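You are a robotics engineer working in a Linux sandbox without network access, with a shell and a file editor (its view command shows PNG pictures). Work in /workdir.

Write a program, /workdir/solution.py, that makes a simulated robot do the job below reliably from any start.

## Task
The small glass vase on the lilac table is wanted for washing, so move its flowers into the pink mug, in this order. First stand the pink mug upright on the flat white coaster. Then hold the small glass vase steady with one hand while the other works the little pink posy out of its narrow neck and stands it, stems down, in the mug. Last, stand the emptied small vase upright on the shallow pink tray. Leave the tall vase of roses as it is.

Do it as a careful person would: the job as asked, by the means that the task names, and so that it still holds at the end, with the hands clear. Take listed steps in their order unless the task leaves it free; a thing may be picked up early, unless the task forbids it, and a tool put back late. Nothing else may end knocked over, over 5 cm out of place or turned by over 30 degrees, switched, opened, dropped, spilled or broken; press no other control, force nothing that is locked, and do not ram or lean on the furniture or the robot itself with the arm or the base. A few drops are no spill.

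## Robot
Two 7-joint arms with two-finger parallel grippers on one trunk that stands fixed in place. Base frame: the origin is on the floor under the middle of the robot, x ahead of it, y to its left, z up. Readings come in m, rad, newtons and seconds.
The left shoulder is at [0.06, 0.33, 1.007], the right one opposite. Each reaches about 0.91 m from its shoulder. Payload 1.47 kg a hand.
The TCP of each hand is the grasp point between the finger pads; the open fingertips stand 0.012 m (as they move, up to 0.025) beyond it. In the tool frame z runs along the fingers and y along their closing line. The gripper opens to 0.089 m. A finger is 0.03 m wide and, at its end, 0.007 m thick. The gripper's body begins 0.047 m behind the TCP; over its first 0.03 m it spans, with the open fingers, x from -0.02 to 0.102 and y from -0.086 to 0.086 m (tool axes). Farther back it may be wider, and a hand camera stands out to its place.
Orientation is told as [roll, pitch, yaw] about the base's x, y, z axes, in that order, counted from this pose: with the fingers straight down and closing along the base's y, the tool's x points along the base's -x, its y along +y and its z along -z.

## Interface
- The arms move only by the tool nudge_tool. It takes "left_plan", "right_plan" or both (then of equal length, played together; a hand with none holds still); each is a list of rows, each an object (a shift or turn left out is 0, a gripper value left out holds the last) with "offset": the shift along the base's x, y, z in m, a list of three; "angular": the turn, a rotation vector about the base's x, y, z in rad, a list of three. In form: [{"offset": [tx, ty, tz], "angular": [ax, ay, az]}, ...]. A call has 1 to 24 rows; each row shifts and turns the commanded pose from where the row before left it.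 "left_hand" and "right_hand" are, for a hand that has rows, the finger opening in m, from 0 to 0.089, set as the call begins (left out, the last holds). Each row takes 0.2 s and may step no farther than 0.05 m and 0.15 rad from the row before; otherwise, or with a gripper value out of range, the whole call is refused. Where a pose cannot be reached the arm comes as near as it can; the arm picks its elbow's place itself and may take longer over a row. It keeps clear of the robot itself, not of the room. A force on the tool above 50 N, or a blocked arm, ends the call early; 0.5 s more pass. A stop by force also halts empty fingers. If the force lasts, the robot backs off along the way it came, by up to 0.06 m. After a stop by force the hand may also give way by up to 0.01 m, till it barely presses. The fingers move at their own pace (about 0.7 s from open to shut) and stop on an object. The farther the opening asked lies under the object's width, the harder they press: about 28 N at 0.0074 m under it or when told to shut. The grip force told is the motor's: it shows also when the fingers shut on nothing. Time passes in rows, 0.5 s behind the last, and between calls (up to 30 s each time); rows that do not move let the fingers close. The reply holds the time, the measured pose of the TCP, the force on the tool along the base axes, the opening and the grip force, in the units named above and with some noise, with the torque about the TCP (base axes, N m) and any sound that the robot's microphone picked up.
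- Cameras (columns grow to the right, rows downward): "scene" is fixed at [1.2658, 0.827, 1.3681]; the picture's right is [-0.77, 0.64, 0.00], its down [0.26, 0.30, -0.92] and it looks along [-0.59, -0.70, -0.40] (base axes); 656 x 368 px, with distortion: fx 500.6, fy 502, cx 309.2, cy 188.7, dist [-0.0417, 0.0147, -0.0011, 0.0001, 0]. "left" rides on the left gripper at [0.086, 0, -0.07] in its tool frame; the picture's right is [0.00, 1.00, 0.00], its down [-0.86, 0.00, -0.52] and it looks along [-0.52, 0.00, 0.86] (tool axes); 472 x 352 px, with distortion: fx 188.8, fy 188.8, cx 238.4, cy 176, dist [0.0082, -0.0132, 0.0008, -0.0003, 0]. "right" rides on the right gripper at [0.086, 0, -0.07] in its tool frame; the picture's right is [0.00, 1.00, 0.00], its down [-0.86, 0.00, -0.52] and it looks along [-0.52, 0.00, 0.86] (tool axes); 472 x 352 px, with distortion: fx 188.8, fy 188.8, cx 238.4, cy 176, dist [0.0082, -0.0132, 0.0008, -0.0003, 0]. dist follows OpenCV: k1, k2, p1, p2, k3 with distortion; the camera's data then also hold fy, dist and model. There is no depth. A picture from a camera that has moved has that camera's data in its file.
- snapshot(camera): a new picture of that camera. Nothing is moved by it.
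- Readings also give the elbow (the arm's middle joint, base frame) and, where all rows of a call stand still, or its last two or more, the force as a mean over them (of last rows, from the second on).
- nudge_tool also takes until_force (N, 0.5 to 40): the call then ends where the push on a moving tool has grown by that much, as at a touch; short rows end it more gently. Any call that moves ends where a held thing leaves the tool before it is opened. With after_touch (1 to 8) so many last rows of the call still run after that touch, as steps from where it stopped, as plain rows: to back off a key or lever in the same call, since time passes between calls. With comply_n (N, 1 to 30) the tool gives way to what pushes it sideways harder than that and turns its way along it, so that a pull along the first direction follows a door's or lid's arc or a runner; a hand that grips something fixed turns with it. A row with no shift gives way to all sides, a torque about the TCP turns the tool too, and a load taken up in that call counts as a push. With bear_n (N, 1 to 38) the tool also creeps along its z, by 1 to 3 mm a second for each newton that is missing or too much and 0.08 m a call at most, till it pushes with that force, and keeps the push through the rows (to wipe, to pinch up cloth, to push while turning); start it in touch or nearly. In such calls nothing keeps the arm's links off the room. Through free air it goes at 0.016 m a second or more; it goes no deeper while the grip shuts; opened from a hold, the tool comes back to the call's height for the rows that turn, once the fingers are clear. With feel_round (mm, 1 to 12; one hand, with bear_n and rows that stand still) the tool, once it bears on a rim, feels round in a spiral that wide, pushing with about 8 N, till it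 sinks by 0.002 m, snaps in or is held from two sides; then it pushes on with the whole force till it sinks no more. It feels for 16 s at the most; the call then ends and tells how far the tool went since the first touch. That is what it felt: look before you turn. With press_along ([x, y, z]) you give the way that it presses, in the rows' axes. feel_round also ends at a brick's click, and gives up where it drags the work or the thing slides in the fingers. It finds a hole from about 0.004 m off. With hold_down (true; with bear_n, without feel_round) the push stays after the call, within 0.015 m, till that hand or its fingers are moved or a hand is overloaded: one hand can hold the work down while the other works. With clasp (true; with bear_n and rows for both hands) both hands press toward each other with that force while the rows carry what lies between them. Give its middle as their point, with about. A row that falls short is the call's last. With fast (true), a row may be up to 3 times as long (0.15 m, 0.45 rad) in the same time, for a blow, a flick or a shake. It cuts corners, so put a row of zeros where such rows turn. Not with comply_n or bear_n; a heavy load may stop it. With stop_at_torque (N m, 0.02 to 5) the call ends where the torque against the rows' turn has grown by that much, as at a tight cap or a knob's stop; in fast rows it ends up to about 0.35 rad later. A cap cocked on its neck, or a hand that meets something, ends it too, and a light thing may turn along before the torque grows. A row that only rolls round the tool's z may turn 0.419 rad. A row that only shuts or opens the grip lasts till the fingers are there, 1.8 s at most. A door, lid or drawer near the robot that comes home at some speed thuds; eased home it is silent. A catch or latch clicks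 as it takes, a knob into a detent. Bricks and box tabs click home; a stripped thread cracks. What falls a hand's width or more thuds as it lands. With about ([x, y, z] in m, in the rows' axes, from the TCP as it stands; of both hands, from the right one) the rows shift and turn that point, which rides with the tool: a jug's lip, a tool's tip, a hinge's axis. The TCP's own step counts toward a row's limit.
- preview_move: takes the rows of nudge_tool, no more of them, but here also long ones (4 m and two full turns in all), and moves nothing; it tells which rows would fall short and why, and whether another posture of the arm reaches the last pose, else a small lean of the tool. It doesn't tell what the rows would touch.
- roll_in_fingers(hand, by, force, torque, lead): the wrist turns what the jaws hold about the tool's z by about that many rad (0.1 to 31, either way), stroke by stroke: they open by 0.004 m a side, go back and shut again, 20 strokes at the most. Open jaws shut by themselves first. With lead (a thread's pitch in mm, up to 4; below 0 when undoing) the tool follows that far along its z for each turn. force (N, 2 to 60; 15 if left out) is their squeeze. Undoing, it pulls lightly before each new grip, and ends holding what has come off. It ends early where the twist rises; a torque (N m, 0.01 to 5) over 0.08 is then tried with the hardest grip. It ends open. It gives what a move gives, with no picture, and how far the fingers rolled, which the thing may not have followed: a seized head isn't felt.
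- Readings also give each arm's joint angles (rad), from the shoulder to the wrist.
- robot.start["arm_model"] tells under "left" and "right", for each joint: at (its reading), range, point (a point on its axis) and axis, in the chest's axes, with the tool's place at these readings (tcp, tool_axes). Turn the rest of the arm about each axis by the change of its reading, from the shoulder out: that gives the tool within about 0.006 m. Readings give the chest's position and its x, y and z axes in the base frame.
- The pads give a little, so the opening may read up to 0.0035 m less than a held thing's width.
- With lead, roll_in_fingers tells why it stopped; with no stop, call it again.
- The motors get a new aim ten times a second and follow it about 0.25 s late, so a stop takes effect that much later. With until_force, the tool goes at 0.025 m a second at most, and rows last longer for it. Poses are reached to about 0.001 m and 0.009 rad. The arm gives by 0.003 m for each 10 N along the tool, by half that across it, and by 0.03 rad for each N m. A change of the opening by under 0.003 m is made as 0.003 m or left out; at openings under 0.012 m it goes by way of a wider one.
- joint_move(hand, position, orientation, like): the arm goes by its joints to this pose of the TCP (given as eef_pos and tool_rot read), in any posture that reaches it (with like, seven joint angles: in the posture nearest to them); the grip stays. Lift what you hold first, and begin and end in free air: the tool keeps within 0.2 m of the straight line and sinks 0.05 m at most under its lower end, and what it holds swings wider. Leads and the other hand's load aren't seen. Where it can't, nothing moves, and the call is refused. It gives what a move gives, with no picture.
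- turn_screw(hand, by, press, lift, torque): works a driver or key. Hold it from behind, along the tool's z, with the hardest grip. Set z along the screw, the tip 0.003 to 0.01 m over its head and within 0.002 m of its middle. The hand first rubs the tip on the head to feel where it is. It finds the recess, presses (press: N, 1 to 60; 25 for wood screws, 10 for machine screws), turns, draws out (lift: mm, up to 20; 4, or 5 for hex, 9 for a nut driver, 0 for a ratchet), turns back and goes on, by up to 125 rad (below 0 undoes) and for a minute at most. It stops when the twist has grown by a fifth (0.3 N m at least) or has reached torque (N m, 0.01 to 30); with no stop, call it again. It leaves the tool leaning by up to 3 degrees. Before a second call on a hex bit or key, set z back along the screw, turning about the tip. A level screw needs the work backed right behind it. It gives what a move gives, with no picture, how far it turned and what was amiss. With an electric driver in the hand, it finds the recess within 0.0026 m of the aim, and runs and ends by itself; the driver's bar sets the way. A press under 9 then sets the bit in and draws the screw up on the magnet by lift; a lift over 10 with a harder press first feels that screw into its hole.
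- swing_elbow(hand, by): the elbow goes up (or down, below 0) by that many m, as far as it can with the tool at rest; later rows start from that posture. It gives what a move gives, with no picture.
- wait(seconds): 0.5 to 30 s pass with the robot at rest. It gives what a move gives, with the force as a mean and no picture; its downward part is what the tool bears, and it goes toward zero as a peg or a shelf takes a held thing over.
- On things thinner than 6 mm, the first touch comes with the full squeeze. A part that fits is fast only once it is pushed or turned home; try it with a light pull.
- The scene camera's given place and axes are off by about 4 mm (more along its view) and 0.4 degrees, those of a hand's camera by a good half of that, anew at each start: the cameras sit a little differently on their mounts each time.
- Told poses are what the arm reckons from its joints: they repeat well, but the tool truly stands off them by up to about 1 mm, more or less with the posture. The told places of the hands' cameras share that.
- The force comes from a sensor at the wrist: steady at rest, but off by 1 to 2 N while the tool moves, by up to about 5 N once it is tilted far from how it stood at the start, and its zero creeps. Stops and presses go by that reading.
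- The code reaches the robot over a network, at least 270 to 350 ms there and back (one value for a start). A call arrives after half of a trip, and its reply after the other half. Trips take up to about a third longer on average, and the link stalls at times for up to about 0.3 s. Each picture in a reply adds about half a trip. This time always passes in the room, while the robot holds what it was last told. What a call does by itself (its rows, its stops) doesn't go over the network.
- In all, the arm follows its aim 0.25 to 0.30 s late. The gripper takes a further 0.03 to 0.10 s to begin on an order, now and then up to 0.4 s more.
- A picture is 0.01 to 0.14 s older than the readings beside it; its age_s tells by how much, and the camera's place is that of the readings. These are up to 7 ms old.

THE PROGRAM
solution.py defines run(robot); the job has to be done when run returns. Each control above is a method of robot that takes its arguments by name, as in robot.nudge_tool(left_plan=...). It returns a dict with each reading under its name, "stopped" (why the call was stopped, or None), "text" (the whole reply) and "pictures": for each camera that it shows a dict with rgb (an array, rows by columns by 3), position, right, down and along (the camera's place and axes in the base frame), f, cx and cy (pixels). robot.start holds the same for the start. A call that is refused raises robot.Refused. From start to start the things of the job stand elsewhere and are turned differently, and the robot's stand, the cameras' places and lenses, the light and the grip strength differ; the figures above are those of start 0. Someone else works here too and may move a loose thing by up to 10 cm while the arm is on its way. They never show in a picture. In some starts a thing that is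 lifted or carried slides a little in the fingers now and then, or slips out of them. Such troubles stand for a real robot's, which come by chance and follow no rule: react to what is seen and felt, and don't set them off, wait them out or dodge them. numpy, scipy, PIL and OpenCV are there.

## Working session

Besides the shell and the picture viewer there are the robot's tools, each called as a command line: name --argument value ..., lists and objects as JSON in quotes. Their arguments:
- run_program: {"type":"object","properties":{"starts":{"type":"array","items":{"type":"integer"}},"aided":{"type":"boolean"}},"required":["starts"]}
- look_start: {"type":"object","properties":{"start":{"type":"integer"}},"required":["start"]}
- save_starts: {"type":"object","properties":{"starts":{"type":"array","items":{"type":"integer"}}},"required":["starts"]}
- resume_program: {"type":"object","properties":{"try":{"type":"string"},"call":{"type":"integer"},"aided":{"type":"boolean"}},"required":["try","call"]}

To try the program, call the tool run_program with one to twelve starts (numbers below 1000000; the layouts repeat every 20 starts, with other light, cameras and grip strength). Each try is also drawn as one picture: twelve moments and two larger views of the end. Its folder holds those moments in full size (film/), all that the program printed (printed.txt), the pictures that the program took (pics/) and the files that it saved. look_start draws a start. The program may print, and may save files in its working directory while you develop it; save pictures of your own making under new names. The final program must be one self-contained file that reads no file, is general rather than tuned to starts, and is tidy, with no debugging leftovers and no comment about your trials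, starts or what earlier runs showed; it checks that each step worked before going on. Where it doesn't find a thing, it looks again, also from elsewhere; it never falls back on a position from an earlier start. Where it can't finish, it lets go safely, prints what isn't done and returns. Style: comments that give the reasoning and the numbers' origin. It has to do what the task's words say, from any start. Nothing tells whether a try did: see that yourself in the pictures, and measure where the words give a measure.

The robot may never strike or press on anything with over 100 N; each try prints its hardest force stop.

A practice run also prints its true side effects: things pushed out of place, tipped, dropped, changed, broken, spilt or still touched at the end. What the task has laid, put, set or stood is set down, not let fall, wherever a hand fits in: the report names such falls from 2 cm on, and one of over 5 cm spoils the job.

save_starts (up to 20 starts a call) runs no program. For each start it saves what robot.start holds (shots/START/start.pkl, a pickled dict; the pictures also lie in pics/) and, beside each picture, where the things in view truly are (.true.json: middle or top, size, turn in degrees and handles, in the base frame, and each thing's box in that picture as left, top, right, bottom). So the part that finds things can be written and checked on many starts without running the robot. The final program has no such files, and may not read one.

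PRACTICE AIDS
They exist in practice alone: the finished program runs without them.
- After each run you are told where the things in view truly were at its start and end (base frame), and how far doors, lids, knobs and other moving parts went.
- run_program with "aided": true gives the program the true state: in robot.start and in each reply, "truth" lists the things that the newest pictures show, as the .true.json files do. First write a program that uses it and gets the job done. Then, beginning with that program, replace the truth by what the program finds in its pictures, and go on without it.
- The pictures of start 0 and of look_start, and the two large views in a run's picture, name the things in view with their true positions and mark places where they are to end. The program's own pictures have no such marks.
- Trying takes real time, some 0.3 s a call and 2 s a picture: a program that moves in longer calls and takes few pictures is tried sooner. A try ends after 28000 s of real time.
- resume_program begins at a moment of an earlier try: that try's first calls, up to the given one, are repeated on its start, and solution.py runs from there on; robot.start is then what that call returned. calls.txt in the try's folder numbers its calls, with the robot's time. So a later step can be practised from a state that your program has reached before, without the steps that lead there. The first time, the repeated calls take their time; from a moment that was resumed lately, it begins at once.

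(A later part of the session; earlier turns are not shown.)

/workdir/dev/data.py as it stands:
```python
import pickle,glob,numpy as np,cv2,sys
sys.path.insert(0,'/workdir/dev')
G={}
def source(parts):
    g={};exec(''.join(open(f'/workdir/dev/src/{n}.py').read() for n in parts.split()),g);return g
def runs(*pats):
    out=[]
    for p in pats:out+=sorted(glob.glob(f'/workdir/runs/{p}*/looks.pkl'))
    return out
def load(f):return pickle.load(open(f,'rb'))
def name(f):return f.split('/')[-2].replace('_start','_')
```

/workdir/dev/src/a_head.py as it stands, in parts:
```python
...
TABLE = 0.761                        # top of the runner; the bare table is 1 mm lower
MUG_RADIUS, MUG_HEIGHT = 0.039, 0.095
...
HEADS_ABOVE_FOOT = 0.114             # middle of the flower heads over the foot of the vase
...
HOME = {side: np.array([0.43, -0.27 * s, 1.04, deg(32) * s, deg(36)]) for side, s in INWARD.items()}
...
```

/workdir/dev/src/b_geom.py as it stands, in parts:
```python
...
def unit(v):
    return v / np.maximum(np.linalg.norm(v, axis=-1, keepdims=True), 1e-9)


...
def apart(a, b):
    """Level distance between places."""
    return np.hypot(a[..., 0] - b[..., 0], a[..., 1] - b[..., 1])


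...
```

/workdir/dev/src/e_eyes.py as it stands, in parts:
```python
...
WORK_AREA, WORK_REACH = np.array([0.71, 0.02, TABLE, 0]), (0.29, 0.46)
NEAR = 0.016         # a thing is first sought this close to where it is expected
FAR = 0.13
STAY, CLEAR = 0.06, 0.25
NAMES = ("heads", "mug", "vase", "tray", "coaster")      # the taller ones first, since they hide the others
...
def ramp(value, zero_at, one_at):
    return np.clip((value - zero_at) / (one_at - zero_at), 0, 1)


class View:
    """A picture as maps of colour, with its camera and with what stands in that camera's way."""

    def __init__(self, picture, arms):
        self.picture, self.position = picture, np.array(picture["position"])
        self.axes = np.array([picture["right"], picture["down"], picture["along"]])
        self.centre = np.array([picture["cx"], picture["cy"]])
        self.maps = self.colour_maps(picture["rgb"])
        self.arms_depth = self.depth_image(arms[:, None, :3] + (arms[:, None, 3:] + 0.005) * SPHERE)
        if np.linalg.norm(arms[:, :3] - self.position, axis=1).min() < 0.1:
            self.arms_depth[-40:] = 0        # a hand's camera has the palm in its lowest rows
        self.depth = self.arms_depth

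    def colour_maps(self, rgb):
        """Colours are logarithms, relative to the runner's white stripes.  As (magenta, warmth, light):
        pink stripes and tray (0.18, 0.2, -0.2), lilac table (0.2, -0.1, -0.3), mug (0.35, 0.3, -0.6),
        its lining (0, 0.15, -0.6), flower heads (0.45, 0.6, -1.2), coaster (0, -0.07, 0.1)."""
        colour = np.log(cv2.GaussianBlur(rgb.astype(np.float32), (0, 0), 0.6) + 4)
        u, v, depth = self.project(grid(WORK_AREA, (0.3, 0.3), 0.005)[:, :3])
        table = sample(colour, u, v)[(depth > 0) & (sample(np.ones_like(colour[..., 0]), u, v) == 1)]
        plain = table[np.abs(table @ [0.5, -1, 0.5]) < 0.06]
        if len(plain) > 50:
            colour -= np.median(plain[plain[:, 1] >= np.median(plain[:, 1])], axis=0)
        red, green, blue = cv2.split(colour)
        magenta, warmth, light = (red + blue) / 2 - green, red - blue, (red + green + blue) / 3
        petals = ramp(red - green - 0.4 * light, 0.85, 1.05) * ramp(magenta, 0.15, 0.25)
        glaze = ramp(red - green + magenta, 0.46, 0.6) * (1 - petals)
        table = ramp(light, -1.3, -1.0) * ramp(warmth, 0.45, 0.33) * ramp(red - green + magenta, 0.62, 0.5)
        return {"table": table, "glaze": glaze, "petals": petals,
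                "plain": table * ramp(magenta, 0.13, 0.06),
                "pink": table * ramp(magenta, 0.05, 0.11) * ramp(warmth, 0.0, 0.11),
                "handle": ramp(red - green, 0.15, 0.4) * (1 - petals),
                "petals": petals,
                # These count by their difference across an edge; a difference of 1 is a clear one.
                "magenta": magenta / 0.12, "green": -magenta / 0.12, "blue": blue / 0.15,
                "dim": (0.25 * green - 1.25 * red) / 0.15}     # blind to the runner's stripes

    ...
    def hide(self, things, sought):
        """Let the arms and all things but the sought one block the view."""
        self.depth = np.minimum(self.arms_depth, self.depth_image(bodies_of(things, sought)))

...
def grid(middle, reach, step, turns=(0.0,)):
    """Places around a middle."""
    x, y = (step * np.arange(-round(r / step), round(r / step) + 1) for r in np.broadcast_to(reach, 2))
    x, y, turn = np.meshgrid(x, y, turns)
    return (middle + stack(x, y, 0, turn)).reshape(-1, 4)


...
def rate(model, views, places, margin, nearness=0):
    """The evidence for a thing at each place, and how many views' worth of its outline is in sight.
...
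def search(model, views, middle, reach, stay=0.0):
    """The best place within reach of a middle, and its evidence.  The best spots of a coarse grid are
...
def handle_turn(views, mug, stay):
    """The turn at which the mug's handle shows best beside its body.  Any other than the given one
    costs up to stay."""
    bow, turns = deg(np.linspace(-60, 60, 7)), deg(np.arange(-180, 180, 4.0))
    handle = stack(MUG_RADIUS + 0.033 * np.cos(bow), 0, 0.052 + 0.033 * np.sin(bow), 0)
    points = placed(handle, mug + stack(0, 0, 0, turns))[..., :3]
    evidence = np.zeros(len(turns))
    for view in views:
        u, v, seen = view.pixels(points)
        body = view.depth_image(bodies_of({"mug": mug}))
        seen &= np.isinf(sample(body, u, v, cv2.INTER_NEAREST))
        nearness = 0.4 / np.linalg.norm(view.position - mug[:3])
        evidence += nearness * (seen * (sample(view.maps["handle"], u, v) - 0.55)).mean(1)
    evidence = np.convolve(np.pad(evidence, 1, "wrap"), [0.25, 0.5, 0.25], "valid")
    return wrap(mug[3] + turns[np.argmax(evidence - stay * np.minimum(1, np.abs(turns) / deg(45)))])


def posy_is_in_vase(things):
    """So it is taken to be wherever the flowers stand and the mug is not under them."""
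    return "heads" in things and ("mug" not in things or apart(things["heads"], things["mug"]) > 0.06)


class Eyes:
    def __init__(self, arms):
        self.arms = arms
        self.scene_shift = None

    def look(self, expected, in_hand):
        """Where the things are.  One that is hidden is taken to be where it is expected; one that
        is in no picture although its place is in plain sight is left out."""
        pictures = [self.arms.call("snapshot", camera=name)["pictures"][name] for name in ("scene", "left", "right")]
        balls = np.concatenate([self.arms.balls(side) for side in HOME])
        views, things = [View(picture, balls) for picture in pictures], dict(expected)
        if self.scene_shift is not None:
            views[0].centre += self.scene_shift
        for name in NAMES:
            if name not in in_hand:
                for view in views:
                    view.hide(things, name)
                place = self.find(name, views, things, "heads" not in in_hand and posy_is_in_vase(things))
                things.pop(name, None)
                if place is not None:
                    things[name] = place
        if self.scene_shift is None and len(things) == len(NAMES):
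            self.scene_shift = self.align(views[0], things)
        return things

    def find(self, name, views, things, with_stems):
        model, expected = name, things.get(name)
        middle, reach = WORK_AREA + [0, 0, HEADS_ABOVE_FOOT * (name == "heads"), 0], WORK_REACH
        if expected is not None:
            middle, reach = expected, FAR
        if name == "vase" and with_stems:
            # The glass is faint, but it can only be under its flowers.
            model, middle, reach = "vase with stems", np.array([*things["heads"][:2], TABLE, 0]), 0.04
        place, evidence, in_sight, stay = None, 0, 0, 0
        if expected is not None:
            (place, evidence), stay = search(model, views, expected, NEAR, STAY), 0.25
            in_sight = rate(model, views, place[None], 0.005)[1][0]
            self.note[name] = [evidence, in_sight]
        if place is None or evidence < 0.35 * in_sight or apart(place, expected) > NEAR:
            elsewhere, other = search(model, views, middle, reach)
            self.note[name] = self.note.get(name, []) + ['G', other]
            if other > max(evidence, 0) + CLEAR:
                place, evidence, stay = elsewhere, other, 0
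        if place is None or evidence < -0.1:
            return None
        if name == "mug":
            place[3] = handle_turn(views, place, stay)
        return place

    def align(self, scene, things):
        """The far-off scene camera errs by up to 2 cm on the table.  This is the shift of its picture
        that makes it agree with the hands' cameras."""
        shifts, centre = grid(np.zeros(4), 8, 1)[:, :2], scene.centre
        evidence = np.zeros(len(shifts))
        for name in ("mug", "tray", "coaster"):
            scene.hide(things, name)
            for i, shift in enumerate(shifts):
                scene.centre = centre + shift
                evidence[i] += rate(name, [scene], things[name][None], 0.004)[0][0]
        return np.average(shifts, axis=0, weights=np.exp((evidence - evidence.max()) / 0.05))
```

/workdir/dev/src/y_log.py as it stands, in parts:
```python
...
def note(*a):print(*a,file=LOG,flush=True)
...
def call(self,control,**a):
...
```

View /tmp/b.png

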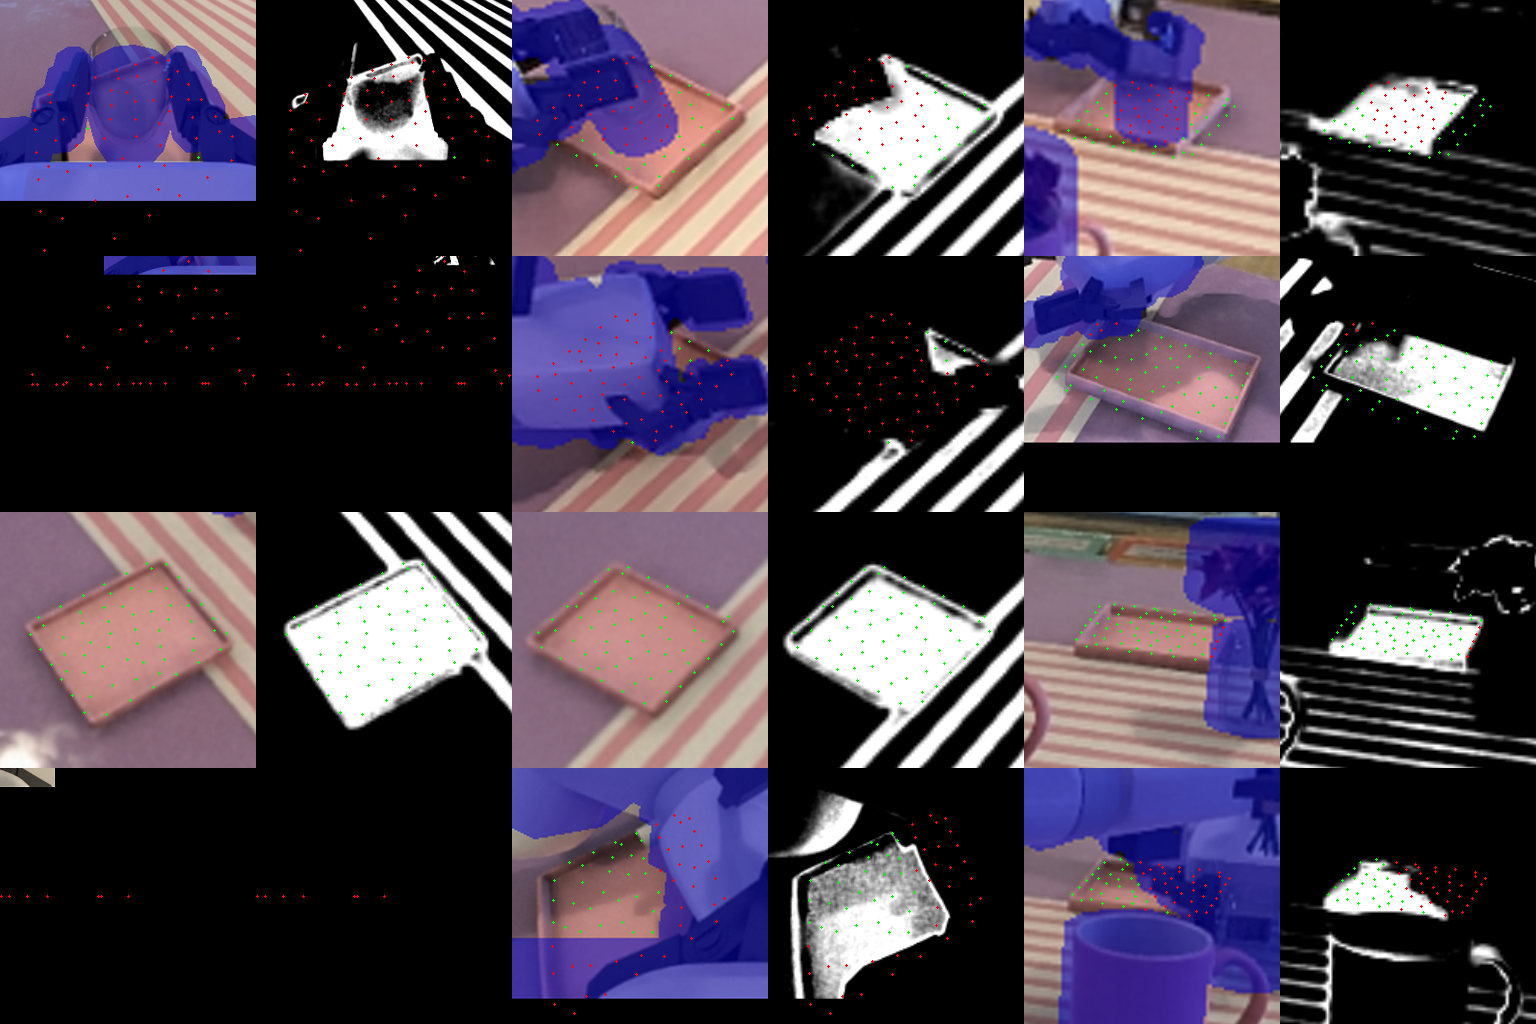

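View /tmp/a.png

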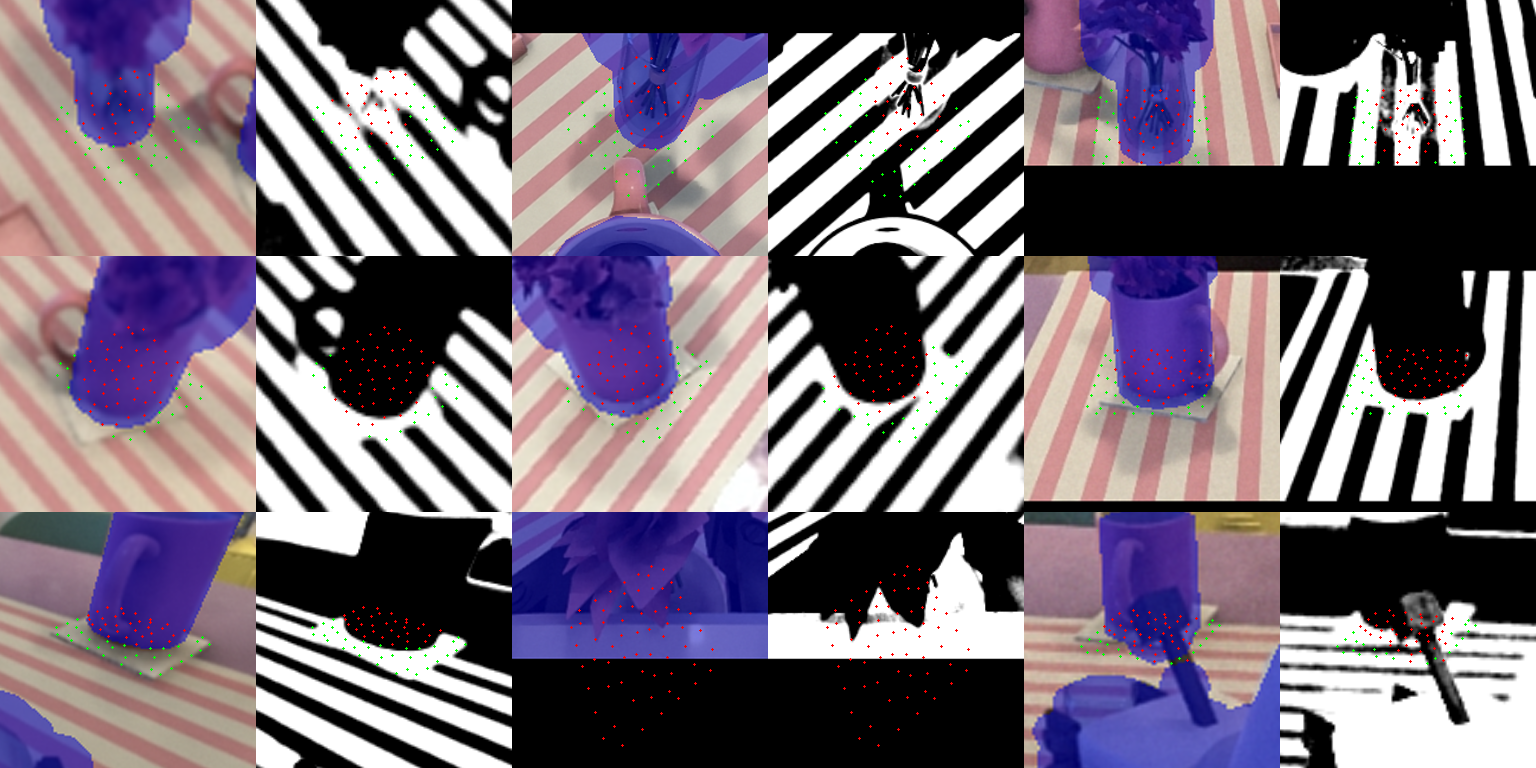

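```bash
cd /workdir/dev; python3 - <<'E'
s=open('src/e_eyes.py').read()
s=s.replace('''"pink": table * ramp(magenta, 0.05, 0.11) * ramp(warmth, 0.0, 0.11),''','''"pink": ramp(magenta, 0.05, 0.11) * ramp(warmth, -0.02, 0.1) * (1 - petals),''')
s=s.replace('''    def __init__(self, picture, arms):
''','''    def __init__(self, picture, arms, shift):
''').replace('''self.centre = np.array([picture["cx"], picture["cy"]])''','''self.centre = np.array([picture["cx"], picture["cy"]]) + shift''')
s=s.replace('''        nearness = 0.4 / np.linalg.norm(view.position - mug[:3])
        evidence += nearness * (seen''','''        ray = view.position - mug[:3] - [0, 0, MUG_HEIGHT]
        # A level view cannot tell a handle that points at it from one that points away.
        evidence += ramp(unit(ray)[2], 0.2, 0.6) * 0.4 / np.linalg.norm(ray) * (seen''')
a=s.index('class Eyes:')
s=s[:a]+'''class Eyes:
    def __init__(self, arms):
        self.arms = arms
        self.shifts = {}

    def look(self, expected, in_hand):
        """Where the things are.  One that is hidden is taken to be where it is expected; one that
        is in no picture although its place is in plain sight is left out."""
        balls = np.concatenate([self.arms.balls(side) for side in HOME])
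        views = [View(self.arms.call("snapshot", camera=name)["pictures"][name], balls, self.shifts.get(name, 0))
                 for name in ("scene", "left", "right")]
        things = dict(expected)
        stacked = {"mug", "coaster"} <= set(expected) - in_hand and apart(expected["mug"], expected["coaster"]) < 0.025
        for name in NAMES:
            if name in in_hand:
                continue
            for view in views:
                view.hide(things, name)
            if name == "coaster" and stacked and "mug" in things:
                place = self.find_coaster_under_mug(views, expected, things["mug"])
            else:
                place = self.find(name, views, things, "heads" not in in_hand and posy_is_in_vase(things))
            things.pop(name, None)
            if place is not None:
                things[name] = place
        if not self.shifts and len(things) == len(NAMES):
            self.shifts["scene"] = self.align(views[0], things)
        return things

    def find(self, name, views, things, with_stems):
        model, expected = name, things.get(name)
        middle, reach = WORK_AREA + [0, 0, HEADS_ABOVE_FOOT * (name == "heads"), 0], WORK_REACH
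        if expected is not None:
            middle, reach = expected, FAR
        if name == "vase" and with_stems:
            # The glass is faint, but it can only be under its flowers.
            model, middle, reach = "vase with stems", np.array([*things["heads"][:2], TABLE, 0]), 0.04
        place, evidence, in_sight, stay = None, 0, 0, 0
        if expected is not None:
            (place, evidence), stay = search(model, views, expected, NEAR, STAY[name]), 0.25
            in_sight = rate(model, views, place[None], 0.005)[1][0]
            self.note[name] = [evidence, in_sight]
        if place is None or evidence < 0.35 * in_sight or apart(place, expected) > NEAR:
            elsewhere, other = search(model, views, middle, reach)
            self.note[name] = self.note.get(name, []) + ['G', other]
            if other > max(evidence, 0) + CLEAR:
                place, evidence, stay = elsewhere, other, 0
        if place is None or evidence < -0.3:
            return None
        if name == "mug":
            place[3] = handle_turn(views, place, stay)
        return place

    def find_coaster_under_mug(self, views, expected, mug):
        """Only its corners show, and the white stripes mimic those.  So it goes where the mug creeps,
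        unless the mug has jumped and the whole coaster is plain to see where it was."""
        self.note["coaster"] = [1]
        if apart(mug, expected["mug"]) > NEAR:
            place, evidence = search("coaster", views, expected["coaster"], NEAR, STAY["coaster"])
            self.note["coaster"] = [evidence, 'J']
            if evidence > 2 * CLEAR:
                return place
        return expected["coaster"] + [*(mug - expected["mug"])[:2], 0, 0]

    def align(self, scene, things):
        """The far-off scene camera errs by up to 2 cm on the table.  This is the shift of its picture
        that makes it agree with the hands' cameras."""
        shifts, centre, evidence = grid(np.zeros(4), 8, 1)[:, :2], scene.centre, 0
        for name in ("mug", "tray", "coaster"):
            scene.hide(things, name)
            scene.centre = (centre + shifts).T[:, :, None]
            evidence += rate(name, [scene], np.tile(things[name], (len(shifts), 1)), 0.004)[0]
            scene.centre = centre
        return np.average(shifts, axis=0, weights=np.exp((evidence - evidence.max()) / 0.05))


'''
s=s.replace("STAY, CLEAR = 0.06, 0.25",'CLEAR = 0.3\nSTAY = {"heads": 0.06, "mug": 0.06, "vase": 0.06, "tray": 0.2, "coaster": 0.2}')
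open('src/e_eyes.py','w').write(s)
E
sed -i 's/View(l\[.pics.\]\[c\],balls)/View(l["pics"][c],balls,0)/' ptest.py; python3 ptrack.py 025 023
```

```text
time [0.08 0.27 2.3 ]
heads 357 missing 0 err [ 9.  15.7 22.  32.9] ang [0. 0. 0. 0.] q [0.24 0.79 1.5 ] global 21
mug 376 missing 0 err [ 3.5  7.6 13.1 17.9] ang [ 2.  8. 23. 25.] q [-0.    0.49  1.01] global 23
vase 282 missing 0 err [ 2.6  5.4 11.4 15.4] ang [0. 0. 0. 0.] q [-0.05  0.87  1.43] global 10
tray 398 missing 9 err [ 3.9  7.9 15.7 28.8] ang [ 0.  2.  3. 88.] q [-0.12  0.06  0.63] global 141
coaster 398 missing 0 err [ 5.7 13.5 22.2 27.6] ang [ 1.  7. 25. 25.] q [-0.21  1.    1.  ] global 5
025_21 11 stand_posy_i ['vase', 'stems'] tray ([24.0, 16.0], 88) [0.01, 0.83, 'G', 0.33]
025_21 12 stand_posy_i ['vase', 'stems'] tray ([24.0, 16.0], 88) [0.21, 0.92, 'G', 0.49]
025_21 13 move_posy ['vase'] coaster ([6.0, -7.0], 2) [1.0]
025_21 14 deliver ['vase'] coaster ([6.0, -7.0], 2) [1.0]
025_21 15 run [] coaster ([8.0, -7.0], 2) [1.0]
025_25 10 approach ['vase'] tray ([-1.0, 11.0], -2) [0.18, 0.79, 'G', 0.32]
025_27 14 deliver ['vase'] tray ([4.0, -11.0], -4) [-0.01, 0.96, 'G', 0.32]
025_28 13 approach ['vase'] tray ([-5.0, 8.0], 2) [0.69, 1.29]
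025_28 14 approach ['vase'] tray ([-5.0, 8.0], 3) [0.5, 1.0]
025_28 15 stand_posy_i ['vase', 'stems'] tray ([-5.0, 8.0], 2) [0.51, 1.0]
025_28 16 stand_posy_i ['vase', 'stems'] tray ([-5.0, 8.0], 2) [0.52, 1.0]
025_28 17 move_posy ['vase'] tray ([-5.0, 8.0], 2) [0.39, 1.38, 'G', 0.52]
025_29 20 approach ['vase'] coaster ([2.0, -0.0], -14) [1.0]Traceback (most recent call last):
  File "/workdir/dev/ptrack.py", line 41, in <module>
    if k<45:print(r['run'],r['i'],r['where'][1][:12],list(r['held'].values()),r['n'],r['e'] and (r['e'][0].round().tolist(),round(r['e'][1])),[x if x=='G' else round(float(x),2) for x in r['note']])
                                                                                                                                                                      ~~~~~^^^
ValueError: could not convert string to float: 'J'
```

```bash
cd /workdir/dev; ls -la . src; cat build.py; cat src/a_head.py src/b_geom.py
```

```text
.:
total 1520
drwxr-xr-x 3 agent agent    4096 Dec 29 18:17 .
drwxr-xr-x 7 agent agent    4096 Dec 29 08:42 ..
-rw-r--r-- 1 agent agent     376 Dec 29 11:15 build.py
-rw-r--r-- 1 agent agent     528 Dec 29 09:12 cam.py
-rw-r--r-- 1 agent agent    1713 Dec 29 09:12 carve.py
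-rw-r--r-- 1 agent agent    1552 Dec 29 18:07 col.py
-rw-r--r-- 1 agent agent     415 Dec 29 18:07 data.py
-rw-r--r-- 1 agent agent     556 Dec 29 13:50 drift.py
-rw-r--r-- 1 agent agent     832 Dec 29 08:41 e1.py
-rw-r--r-- 1 agent agent    1082 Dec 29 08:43 e2.py
-rw-r--r-- 1 agent agent    1115 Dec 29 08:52 e3.py
-rw-r--r-- 1 agent agent     956 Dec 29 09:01 e4.py
-rw-r--r-- 1 agent agent     682 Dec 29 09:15 e5.py
-rw-r--r-- 1 agent agent    1751 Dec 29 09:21 e6.py
-rw-r--r-- 1 agent agent    1516 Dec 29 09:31 e7.py
-rw-r--r-- 1 agent agent    1091 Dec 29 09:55 e8.py
-rw-r--r-- 1 agent agent    1229 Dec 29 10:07 e9.py
-rw-r--r-- 1 agent agent    3031 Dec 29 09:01 explib.py
-rw-r--r-- 1 agent agent     923 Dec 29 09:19 grid.py
-rw-r--r-- 1 agent agent     801 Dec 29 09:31 grid2.py
-rwxr-xr-x 1 agent agent     250 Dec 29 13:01 key.sh
-rw-r--r-- 1 agent agent    1457 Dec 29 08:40 kin.py
-rw-r--r-- 1 agent agent     539 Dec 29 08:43 mont.py
-rw-r--r-- 1 agent agent    1948 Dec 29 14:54 plantest.py
-rw-r--r-- 1 agent agent 1432937 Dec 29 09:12 posy.npy
-rw-r--r-- 1 agent agent    1414 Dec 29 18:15 pshow.py
-rw-r--r-- 1 agent agent    1343 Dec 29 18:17 ptest.py
-rw-r--r-- 1 agent agent    2453 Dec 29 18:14 ptrack.py
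-rw-r--r-- 1 agent agent    1007 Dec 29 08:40 reach.py
-rw-r--r-- 1 agent agent     714 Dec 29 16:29 rel.py
drwxr-xr-x 2 agent agent    4096 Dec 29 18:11 src

src:
total 92
drwxr-xr-x 2 agent agent  4096 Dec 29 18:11 .
drwxr-xr-x 3 agent agent  4096 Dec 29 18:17 ..
-rw-r--r-- 1 agent agent  3488 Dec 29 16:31 a_head.py
-rw-r--r-- 1 agent agent  9653 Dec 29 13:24 b_geom.py
-rw-r--r-- 1 agent agent 10980 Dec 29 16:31 c_plan.py
-rw-r--r-- 1 agent agent  5107 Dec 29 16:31 d_arms.py
-rw-r--r-- 1 agent agent 17234 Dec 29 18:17 e_eyes.py
-rw-r--r-- 1 agent agent  1161 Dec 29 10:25 e_stub.py
-rw-r--r-- 1 agent agent 13605 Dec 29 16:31 f_job.py
-rw-r--r-- 1 agent agent  1292 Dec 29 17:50 x_exp.py
-rw-r--r-- 1 agent agent  2906 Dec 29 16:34 y_log.py
import sys
parts={'exp':'a_head b_geom c_plan d_arms e_stub f_job y_log x_exp','stub':'a_head b_geom c_plan d_arms e_stub f_job y_log','log':'a_head b_geom c_plan d_arms e_eyes f_job y_log z_eyelog','final':'a_head b_geom c_plan d_arms e_eyes f_job'}[sys.argv[1]].split()
open('/workdir/solution.py','w').write(''.join(open(f'/workdir/dev/src/{n}.py').read() for n in parts))
"""Move the posy from the small glass vase into the pink mug, and the vase onto the tray.

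1. The right hand stands the mug on the coaster, its handle facing away from the hand.
2. The left hand holds the vase on the table; the right hand takes the stems between the
   vase's lip and the flower heads, draws them out and stands them in the mug.
3. The left hand stands the empty vase on the tray.

Both hands need a clear, level run-up to the vase.  Where there is none, or where the flowers
are in the mug's way, the vase is first carried a little aside.

Every step is a loop of look, plan, act and look again, so a thing that somebody has moved or
that has slipped from the fingers is simply found anew.

A hand's pose is [x, y, z, yaw, pitch]: its fingers point along yaw, dip by pitch and close
level, and its camera is on top.  A thing's place is [x, y, z, turn].  Units: m, rad, N.
"""
from contextlib import suppress
from itertools import product

import cv2
import numpy as np
from scipy.spatial.transform import Rotation

deg = np.radians

# Sizes, measured in camera pictures rectified to scale.
TABLE = 0.761                        # top of the runner; the bare table is 1 mm lower
MUG_RADIUS, MUG_HEIGHT = 0.039, 0.095
HANDLE_REACH = 0.077                 # from the mug's axis
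COASTER_HALF, COASTER_HEIGHT = 0.0475, 0.004
TRAY_HALF, TRAY_HEIGHT, TRAY_FLOOR = (0.070, 0.055), 0.015, 0.003
VASE_RADIUS, VASE_HEIGHT = 0.029, 0.068
HEADS_RADIUS, HEADS_HALF_HEIGHT = 0.055, 0.028
HEADS_ABOVE_FOOT = 0.114             # middle of the flower heads over the foot of the vase
POSY_LEAN = 0.028                    # the heads' shift when the posy leans its 20 degrees

# The robot, from its description and its arm model.
OPEN = 0.089
FINGER_HALF_WIDTH = 0.015
SHOULDER = {"left": np.array([0.06, 0.33, 1.007]), "right": np.array([0.06, -0.33, 1.007])}
UPPER_ARM, FOREARM = 0.2976, 0.3511
WRIST_BEHIND, WRIST_ASIDE = 0.247, 0.076     # the wrist's centre, from the TCP
INWARD = {"left": -1, "right": 1}            # the sign of a yaw toward the robot's middle
OTHER = {"left": "right", "right": "left"}

# At rest the hands wait high up at their own sides, where each camera sees the whole work area.
HOME = {side: np.array([0.43, -0.27 * s, 1.04, deg(32) * s, deg(36)]) for side, s in INWARD.items()}
HOME_POSTURE = [-0.1, -0.4, 0.2, 2.3, 0.7, 0.7, -0.9]    # elbow up, wrist in mid-range
FLY = 1.0        # at this height the lowest part of a hand is 4 cm above the flowers
RUN_UP = 0.085   # a grip is approached along the fingers from here, just clear of the thing
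LIFT = 0.025     # things are carried low, but a centimetre above the tray's rim

# Grips: the TCP's height over the thing's foot, and how far it stops short of the thing's axis.
# Mug: as deep as the palm, 47 mm behind the TCP, allows.  Vase: as low as the box under the
# gripper allows; a steeper hand would have its camera over the flowers.  Stems: the finger's
# lower edge a millimetre over the vase's lip.
GRIP = {"mug": (MUG_HEIGHT - 0.022, 0.003), "vase": (0.045, 0.012),
        "stems": (VASE_HEIGHT + FINGER_HALF_WIDTH + 0.002, -0.015)}
WIDTH = {"mug": 2 * MUG_RADIUS, "vase": 2 * VASE_RADIUS}
HOLD_PITCH = deg(7)
STEMS_OPENING = 0.062    # lets in the fan of stems, yet passes under most of the heads
HANDS_APART = deg(104)   # from this angle on the two grippers' knuckles miss each other


class Trouble(Exception):
    """Something did not go as planned; the step starts over with a new look."""


# ---------------------------------------------------------------------------------------------
# Geometry: the arms as balls, the things as rounded upright prisms
# ---------------------------------------------------------------------------------------------

def unit(v):
    return v / np.maximum(np.linalg.norm(v, axis=-1, keepdims=True), 1e-9)


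def dot(a, b):
    return np.sum(a * b, axis=-1, keepdims=True)


def wrap(angle):
    return (angle + np.pi) % (2 * np.pi) - np.pi


def stack(*parts):
    return np.stack(np.broadcast_arrays(*parts), axis=-1).astype(float)


def apart(a, b):
    """Level distance between places."""
    return np.hypot(a[..., 0] - b[..., 0], a[..., 1] - b[..., 1])


def axes(pose):
    """The tool's x (camera side), y (closing line) and z (fingers) as rows."""
    cy, sy = np.cos(pose[..., 3]), np.sin(pose[..., 3])
    cp, sp = np.cos(pose[..., 4]), np.sin(pose[..., 4])
    return np.stack([stack(cy * sp, sy * sp, cp), stack(sy, -cy, 0), stack(cy * cp, sy * cp, -sp)], -2)


def shifted(pose, ahead=0.0, up=0.0, right=0.0):
    """The pose moved level along its yaw, straight up, and along its closing line."""
    c, s = np.cos(pose[..., 3]), np.sin(pose[..., 3])
    return pose + stack(ahead * c + right * s, ahead * s - right * c, up, 0, 0)


def aloft(pose):
    """The pose raised clear of the flowers.  A level hand hangs lower under its TCP than a steep one."""
    height = FLY - 0.04 * np.minimum(1, pose[..., 4] / deg(45))
    return shifted(pose, up=np.maximum(0, height - pose[..., 2]))


def run_up(name, grip):
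    """The two poses by which a hand comes to its grip, and leaves it again."""
    if name == "mug":        # along the fingers
        return [shifted(grip, ahead=-d * np.cos(grip[..., 4]), up=d * np.sin(grip[..., 4])) for d in (RUN_UP, 0.04)]
    if name == "vase":       # with the box under the gripper above the tray's rim, then straight down
        return [shifted(grip, ahead=-RUN_UP + 0.005, up=0.025), shifted(grip, up=0.018)]
    return [shifted(grip, ahead=-RUN_UP - 0.01, up=-0.003), shifted(grip, up=-0.003)]    # low, under the heads


def grip_pose(name, place, yaw, pitch):
    height, short = GRIP[name]
    return shifted(stack(place[..., 0], place[..., 1], place[..., 2] + height, yaw, pitch), ahead=-short)


def bearing(side, place):
    """The direction from an arm's shoulder to a place."""
    return np.arctan2(place[..., 1] - SHOULDER[side][1], place[..., 0] - SHOULDER[side][0])


def between(waypoints, n):
    """n poses along each straight leg; the leg's steps become the first axis."""
    return np.concatenate([np.linspace(a, b, n) for a, b in zip(waypoints, waypoints[1:])])


def hand_balls(opening):
    """[x, y, z, radius] in the tool's frame, traced from pictures of the gripper."""
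    tip = 0.012 + 0.0125 * (1 - (opening / OPEN) ** 3)       # the fingers swing forward as they shut
    half = [(x, opening / 2 + 0.006, tip - back, 0.007)       # finger
            for x in (-0.009, 0.009) for back in (0.006, 0.02, 0.035)]
    half += [(0, opening / 2 + 0.022, tip - 0.056, 0.014),    # finger's pivot
             (0, 0.056 + 0.2 * opening, -0.062, 0.013),       # knuckle
             (0, 0.034, -0.068, 0.022), (0, 0.012, -0.07, 0.024),                  # palm
             (0, 0.022, -0.1, 0.033), (0, 0.012, -0.135, 0.039),                   # body
             (-0.051, 0.014, -0.084, 0.004), (-0.051, 0.014, -0.111, 0.004)]       # box underneath
    middle = [(0.092, 0, -0.079, 0.018), (0.06, 0, -0.103, 0.01), (-0.038, 0, -0.097, 0.017),
              (0, 0, -0.18, 0.041), (0, 0, -0.215, 0.041), (0, 0, -0.25, 0.043)]   # camera, wrist
    return np.array(half + [(x, -y, z, r) for x, y, z, r in half] + middle)


def spare_reach(side, pose):
    """How much farther the wrist could go from the shoulder, at best."""
    fingers = axes(pose)[..., 2, :]
    flange = pose[..., :3] - WRIST_BEHIND * fingers - SHOULDER[side]
    along = dot(flange, fingers)
    across = np.linalg.norm(flange - along * fingers, axis=-1)
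    return UPPER_ARM + FOREARM - np.hypot(along[..., 0], across - WRIST_ASIDE)


def elbow_and_wrist(side, pose):
    """Where an elbow-up arm has them.  The wrist stands off the tool's axis on the side that the
    forearm comes from, so the two are found by iteration."""
    shoulder, fingers = SHOULDER[side], axes(pose)[..., 2, :]
    flange = pose[..., :3] - WRIST_BEHIND * fingers
    wrist = flange
    for _ in range(5):
        span = np.clip(np.linalg.norm(wrist - shoulder, axis=-1, keepdims=True), 0.1, UPPER_ARM + FOREARM)
        line = unit(wrist - shoulder)
        out = (UPPER_ARM ** 2 - FOREARM ** 2 + span ** 2) / (2 * span)
        rise = np.sqrt(np.maximum(UPPER_ARM ** 2 - out ** 2, 0))
        elbow = shoulder + out * line + rise * unit([0, 0, 1] - line[..., 2:] * line)
        forearm = unit(wrist - elbow) - [0, 0, 0.2]          # its roll axis dips by 12 degrees more
        wrist = (wrist + flange - WRIST_ASIDE * unit(forearm - dot(forearm, fingers) * fingers)) / 2
    return elbow, wrist


def with_radius(points, radius):
    return np.concatenate([points, np.broadcast_to(np.reshape(radius, (-1, 1)), points.shape[:-1] + (1,))], -1)


def arm_balls(side, pose, opening):
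    """[x, y, z, radius] of the hand, the wrist and the forearm, in the base frame."""
    hand = hand_balls(opening)
    elbow, wrist = elbow_and_wrist(side, pose)
    forearm = np.stack([wrist + t * (elbow - wrist) for t in np.linspace(0, 1, 6)], -2)
    return np.concatenate([with_radius(pose[..., None, :3] + hand[:, :3] @ axes(pose), hand[:, 3]),
                           with_radius(forearm, 0.058)], -2)


def rings(*levels):
    """Small balls that outline a round thing; each level is (radius, height)."""
    turns = np.linspace(0, 2 * np.pi, 12, endpoint=False)
    return np.concatenate([stack((r - 0.004) * np.cos(turns), (r - 0.004) * np.sin(turns), z, 0.004)
                           for r, z in levels])


def outline(name, with_posy=False):
    """Balls of a thing that is carried, in its own frame (origin at its foot, handle along x)."""
    if name == "mug":
        handle = [(0.058, 0, 0.08, 0.007), (0.07, 0, 0.055, 0.007), (0.058, 0, 0.03, 0.007)]
        return np.concatenate([rings(*[(MUG_RADIUS, z) for z in (0.004, 0.035, 0.065, 0.091)]), handle])
    heads = [(HEADS_RADIUS + POSY_LEAN, 0.085), (HEADS_RADIUS + POSY_LEAN, 0.12)] if with_posy else []
    return rings((VASE_RADIUS, 0.004), (VASE_RADIUS, 0.035), (VASE_RADIUS, 0.064), *heads)


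def placed(balls, place):
    """Balls given in a thing's own frame, brought to the base frame."""
    c, s = np.cos(place[..., 3:4]), np.sin(place[..., 3:4])
    x, y, z, r = balls.T
    return stack(place[..., 0:1] + c * x - s * y, place[..., 1:2] + s * x + c * y, place[..., 2:3] + z, r)


def carried(name, pose, turn=0.0):
    """The place of a thing in the hand; turn is its direction relative to the hand's yaw."""
    height, short = GRIP[name]
    centre = shifted(pose, ahead=short, up=-height)
    return stack(centre[..., 0], centre[..., 1], centre[..., 2], pose[..., 3] + turn)


def solids(things, without=()):
    """Each thing as prisms (x, y, turn, half length, half width, rounding, bottom, top)."""
    found = {}
    for name, (x, y, z, turn) in things.items():
        if name == "mug":
            middle, half = (HANDLE_REACH + MUG_RADIUS) / 2, (HANDLE_REACH - MUG_RADIUS) / 2
            found["mug"] = (x, y, 0, 0, 0, MUG_RADIUS, z, z + MUG_HEIGHT)
            found["handle"] = (x + middle * np.cos(turn), y + middle * np.sin(turn), turn,
                               half - 0.007, 0, 0.007, z + 0.02, z + MUG_HEIGHT - 0.008)
        elif name == "coaster":
            found[name] = (x, y, turn, COASTER_HALF, COASTER_HALF, 0, z, z + COASTER_HEIGHT)
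        elif name == "tray":
            found[name] = (x, y, turn, *TRAY_HALF, 0, z, z + TRAY_HEIGHT)
        elif name == "vase":
            found[name] = (x, y, 0, 0, 0, VASE_RADIUS, z, z + VASE_HEIGHT)
        elif name == "heads":
            found[name] = (x, y, 0, 0, 0, HEADS_RADIUS, z - HEADS_HALF_HEIGHT, z + HEADS_HALF_HEIGHT)
    return {name: prism for name, prism in found.items() if name not in without}


def gap(balls, prisms, other_balls=None):
    """The least distance from a set of balls to the things and to another set of balls.

    The grips' heights already keep the hands off the table, and the coaster is little more than
    table.  A millimetre is safe there, so these gaps count five-fold."""
    x, y, z, r = np.moveaxis(balls, -1, 0)
    least = 5 * (z - r - TABLE + 0.001) + 0.005
    for name, (px, py, turn, half_x, half_y, rounding, bottom, top) in prisms.items():
        c, s = np.cos(turn), np.sin(turn)
        out_x = np.abs(c * (x - px) + s * (y - py)) - half_x
        out_y = np.abs(c * (y - py) - s * (x - px)) - half_y
        level = np.maximum(np.hypot(np.maximum(out_x, 0), np.maximum(out_y, 0)) - rounding, 0)
        upward = np.maximum(np.maximum(bottom - z, z - top), 0) * (2 if name == "tray" else 1)
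        if name == "coaster":
            least = np.minimum(least, np.hypot(level, 5 * np.maximum(z - r - top, 0)))
        else:
            least = np.minimum(least, np.hypot(level, upward) - r)
    least = least.min(-1)
    if other_balls is not None:
        squared = (dot(balls[..., :3], balls[..., :3]) + dot(other_balls[:, :3], other_balls[:, :3]).T
                   - 2 * balls[..., :3] @ other_balls[:, :3].T)
        distance = np.sqrt(np.maximum(squared, 0)) - balls[..., 3:] - other_balls[:, 3]
        least = np.minimum(least, distance.min((-1, -2)))
    return least
```

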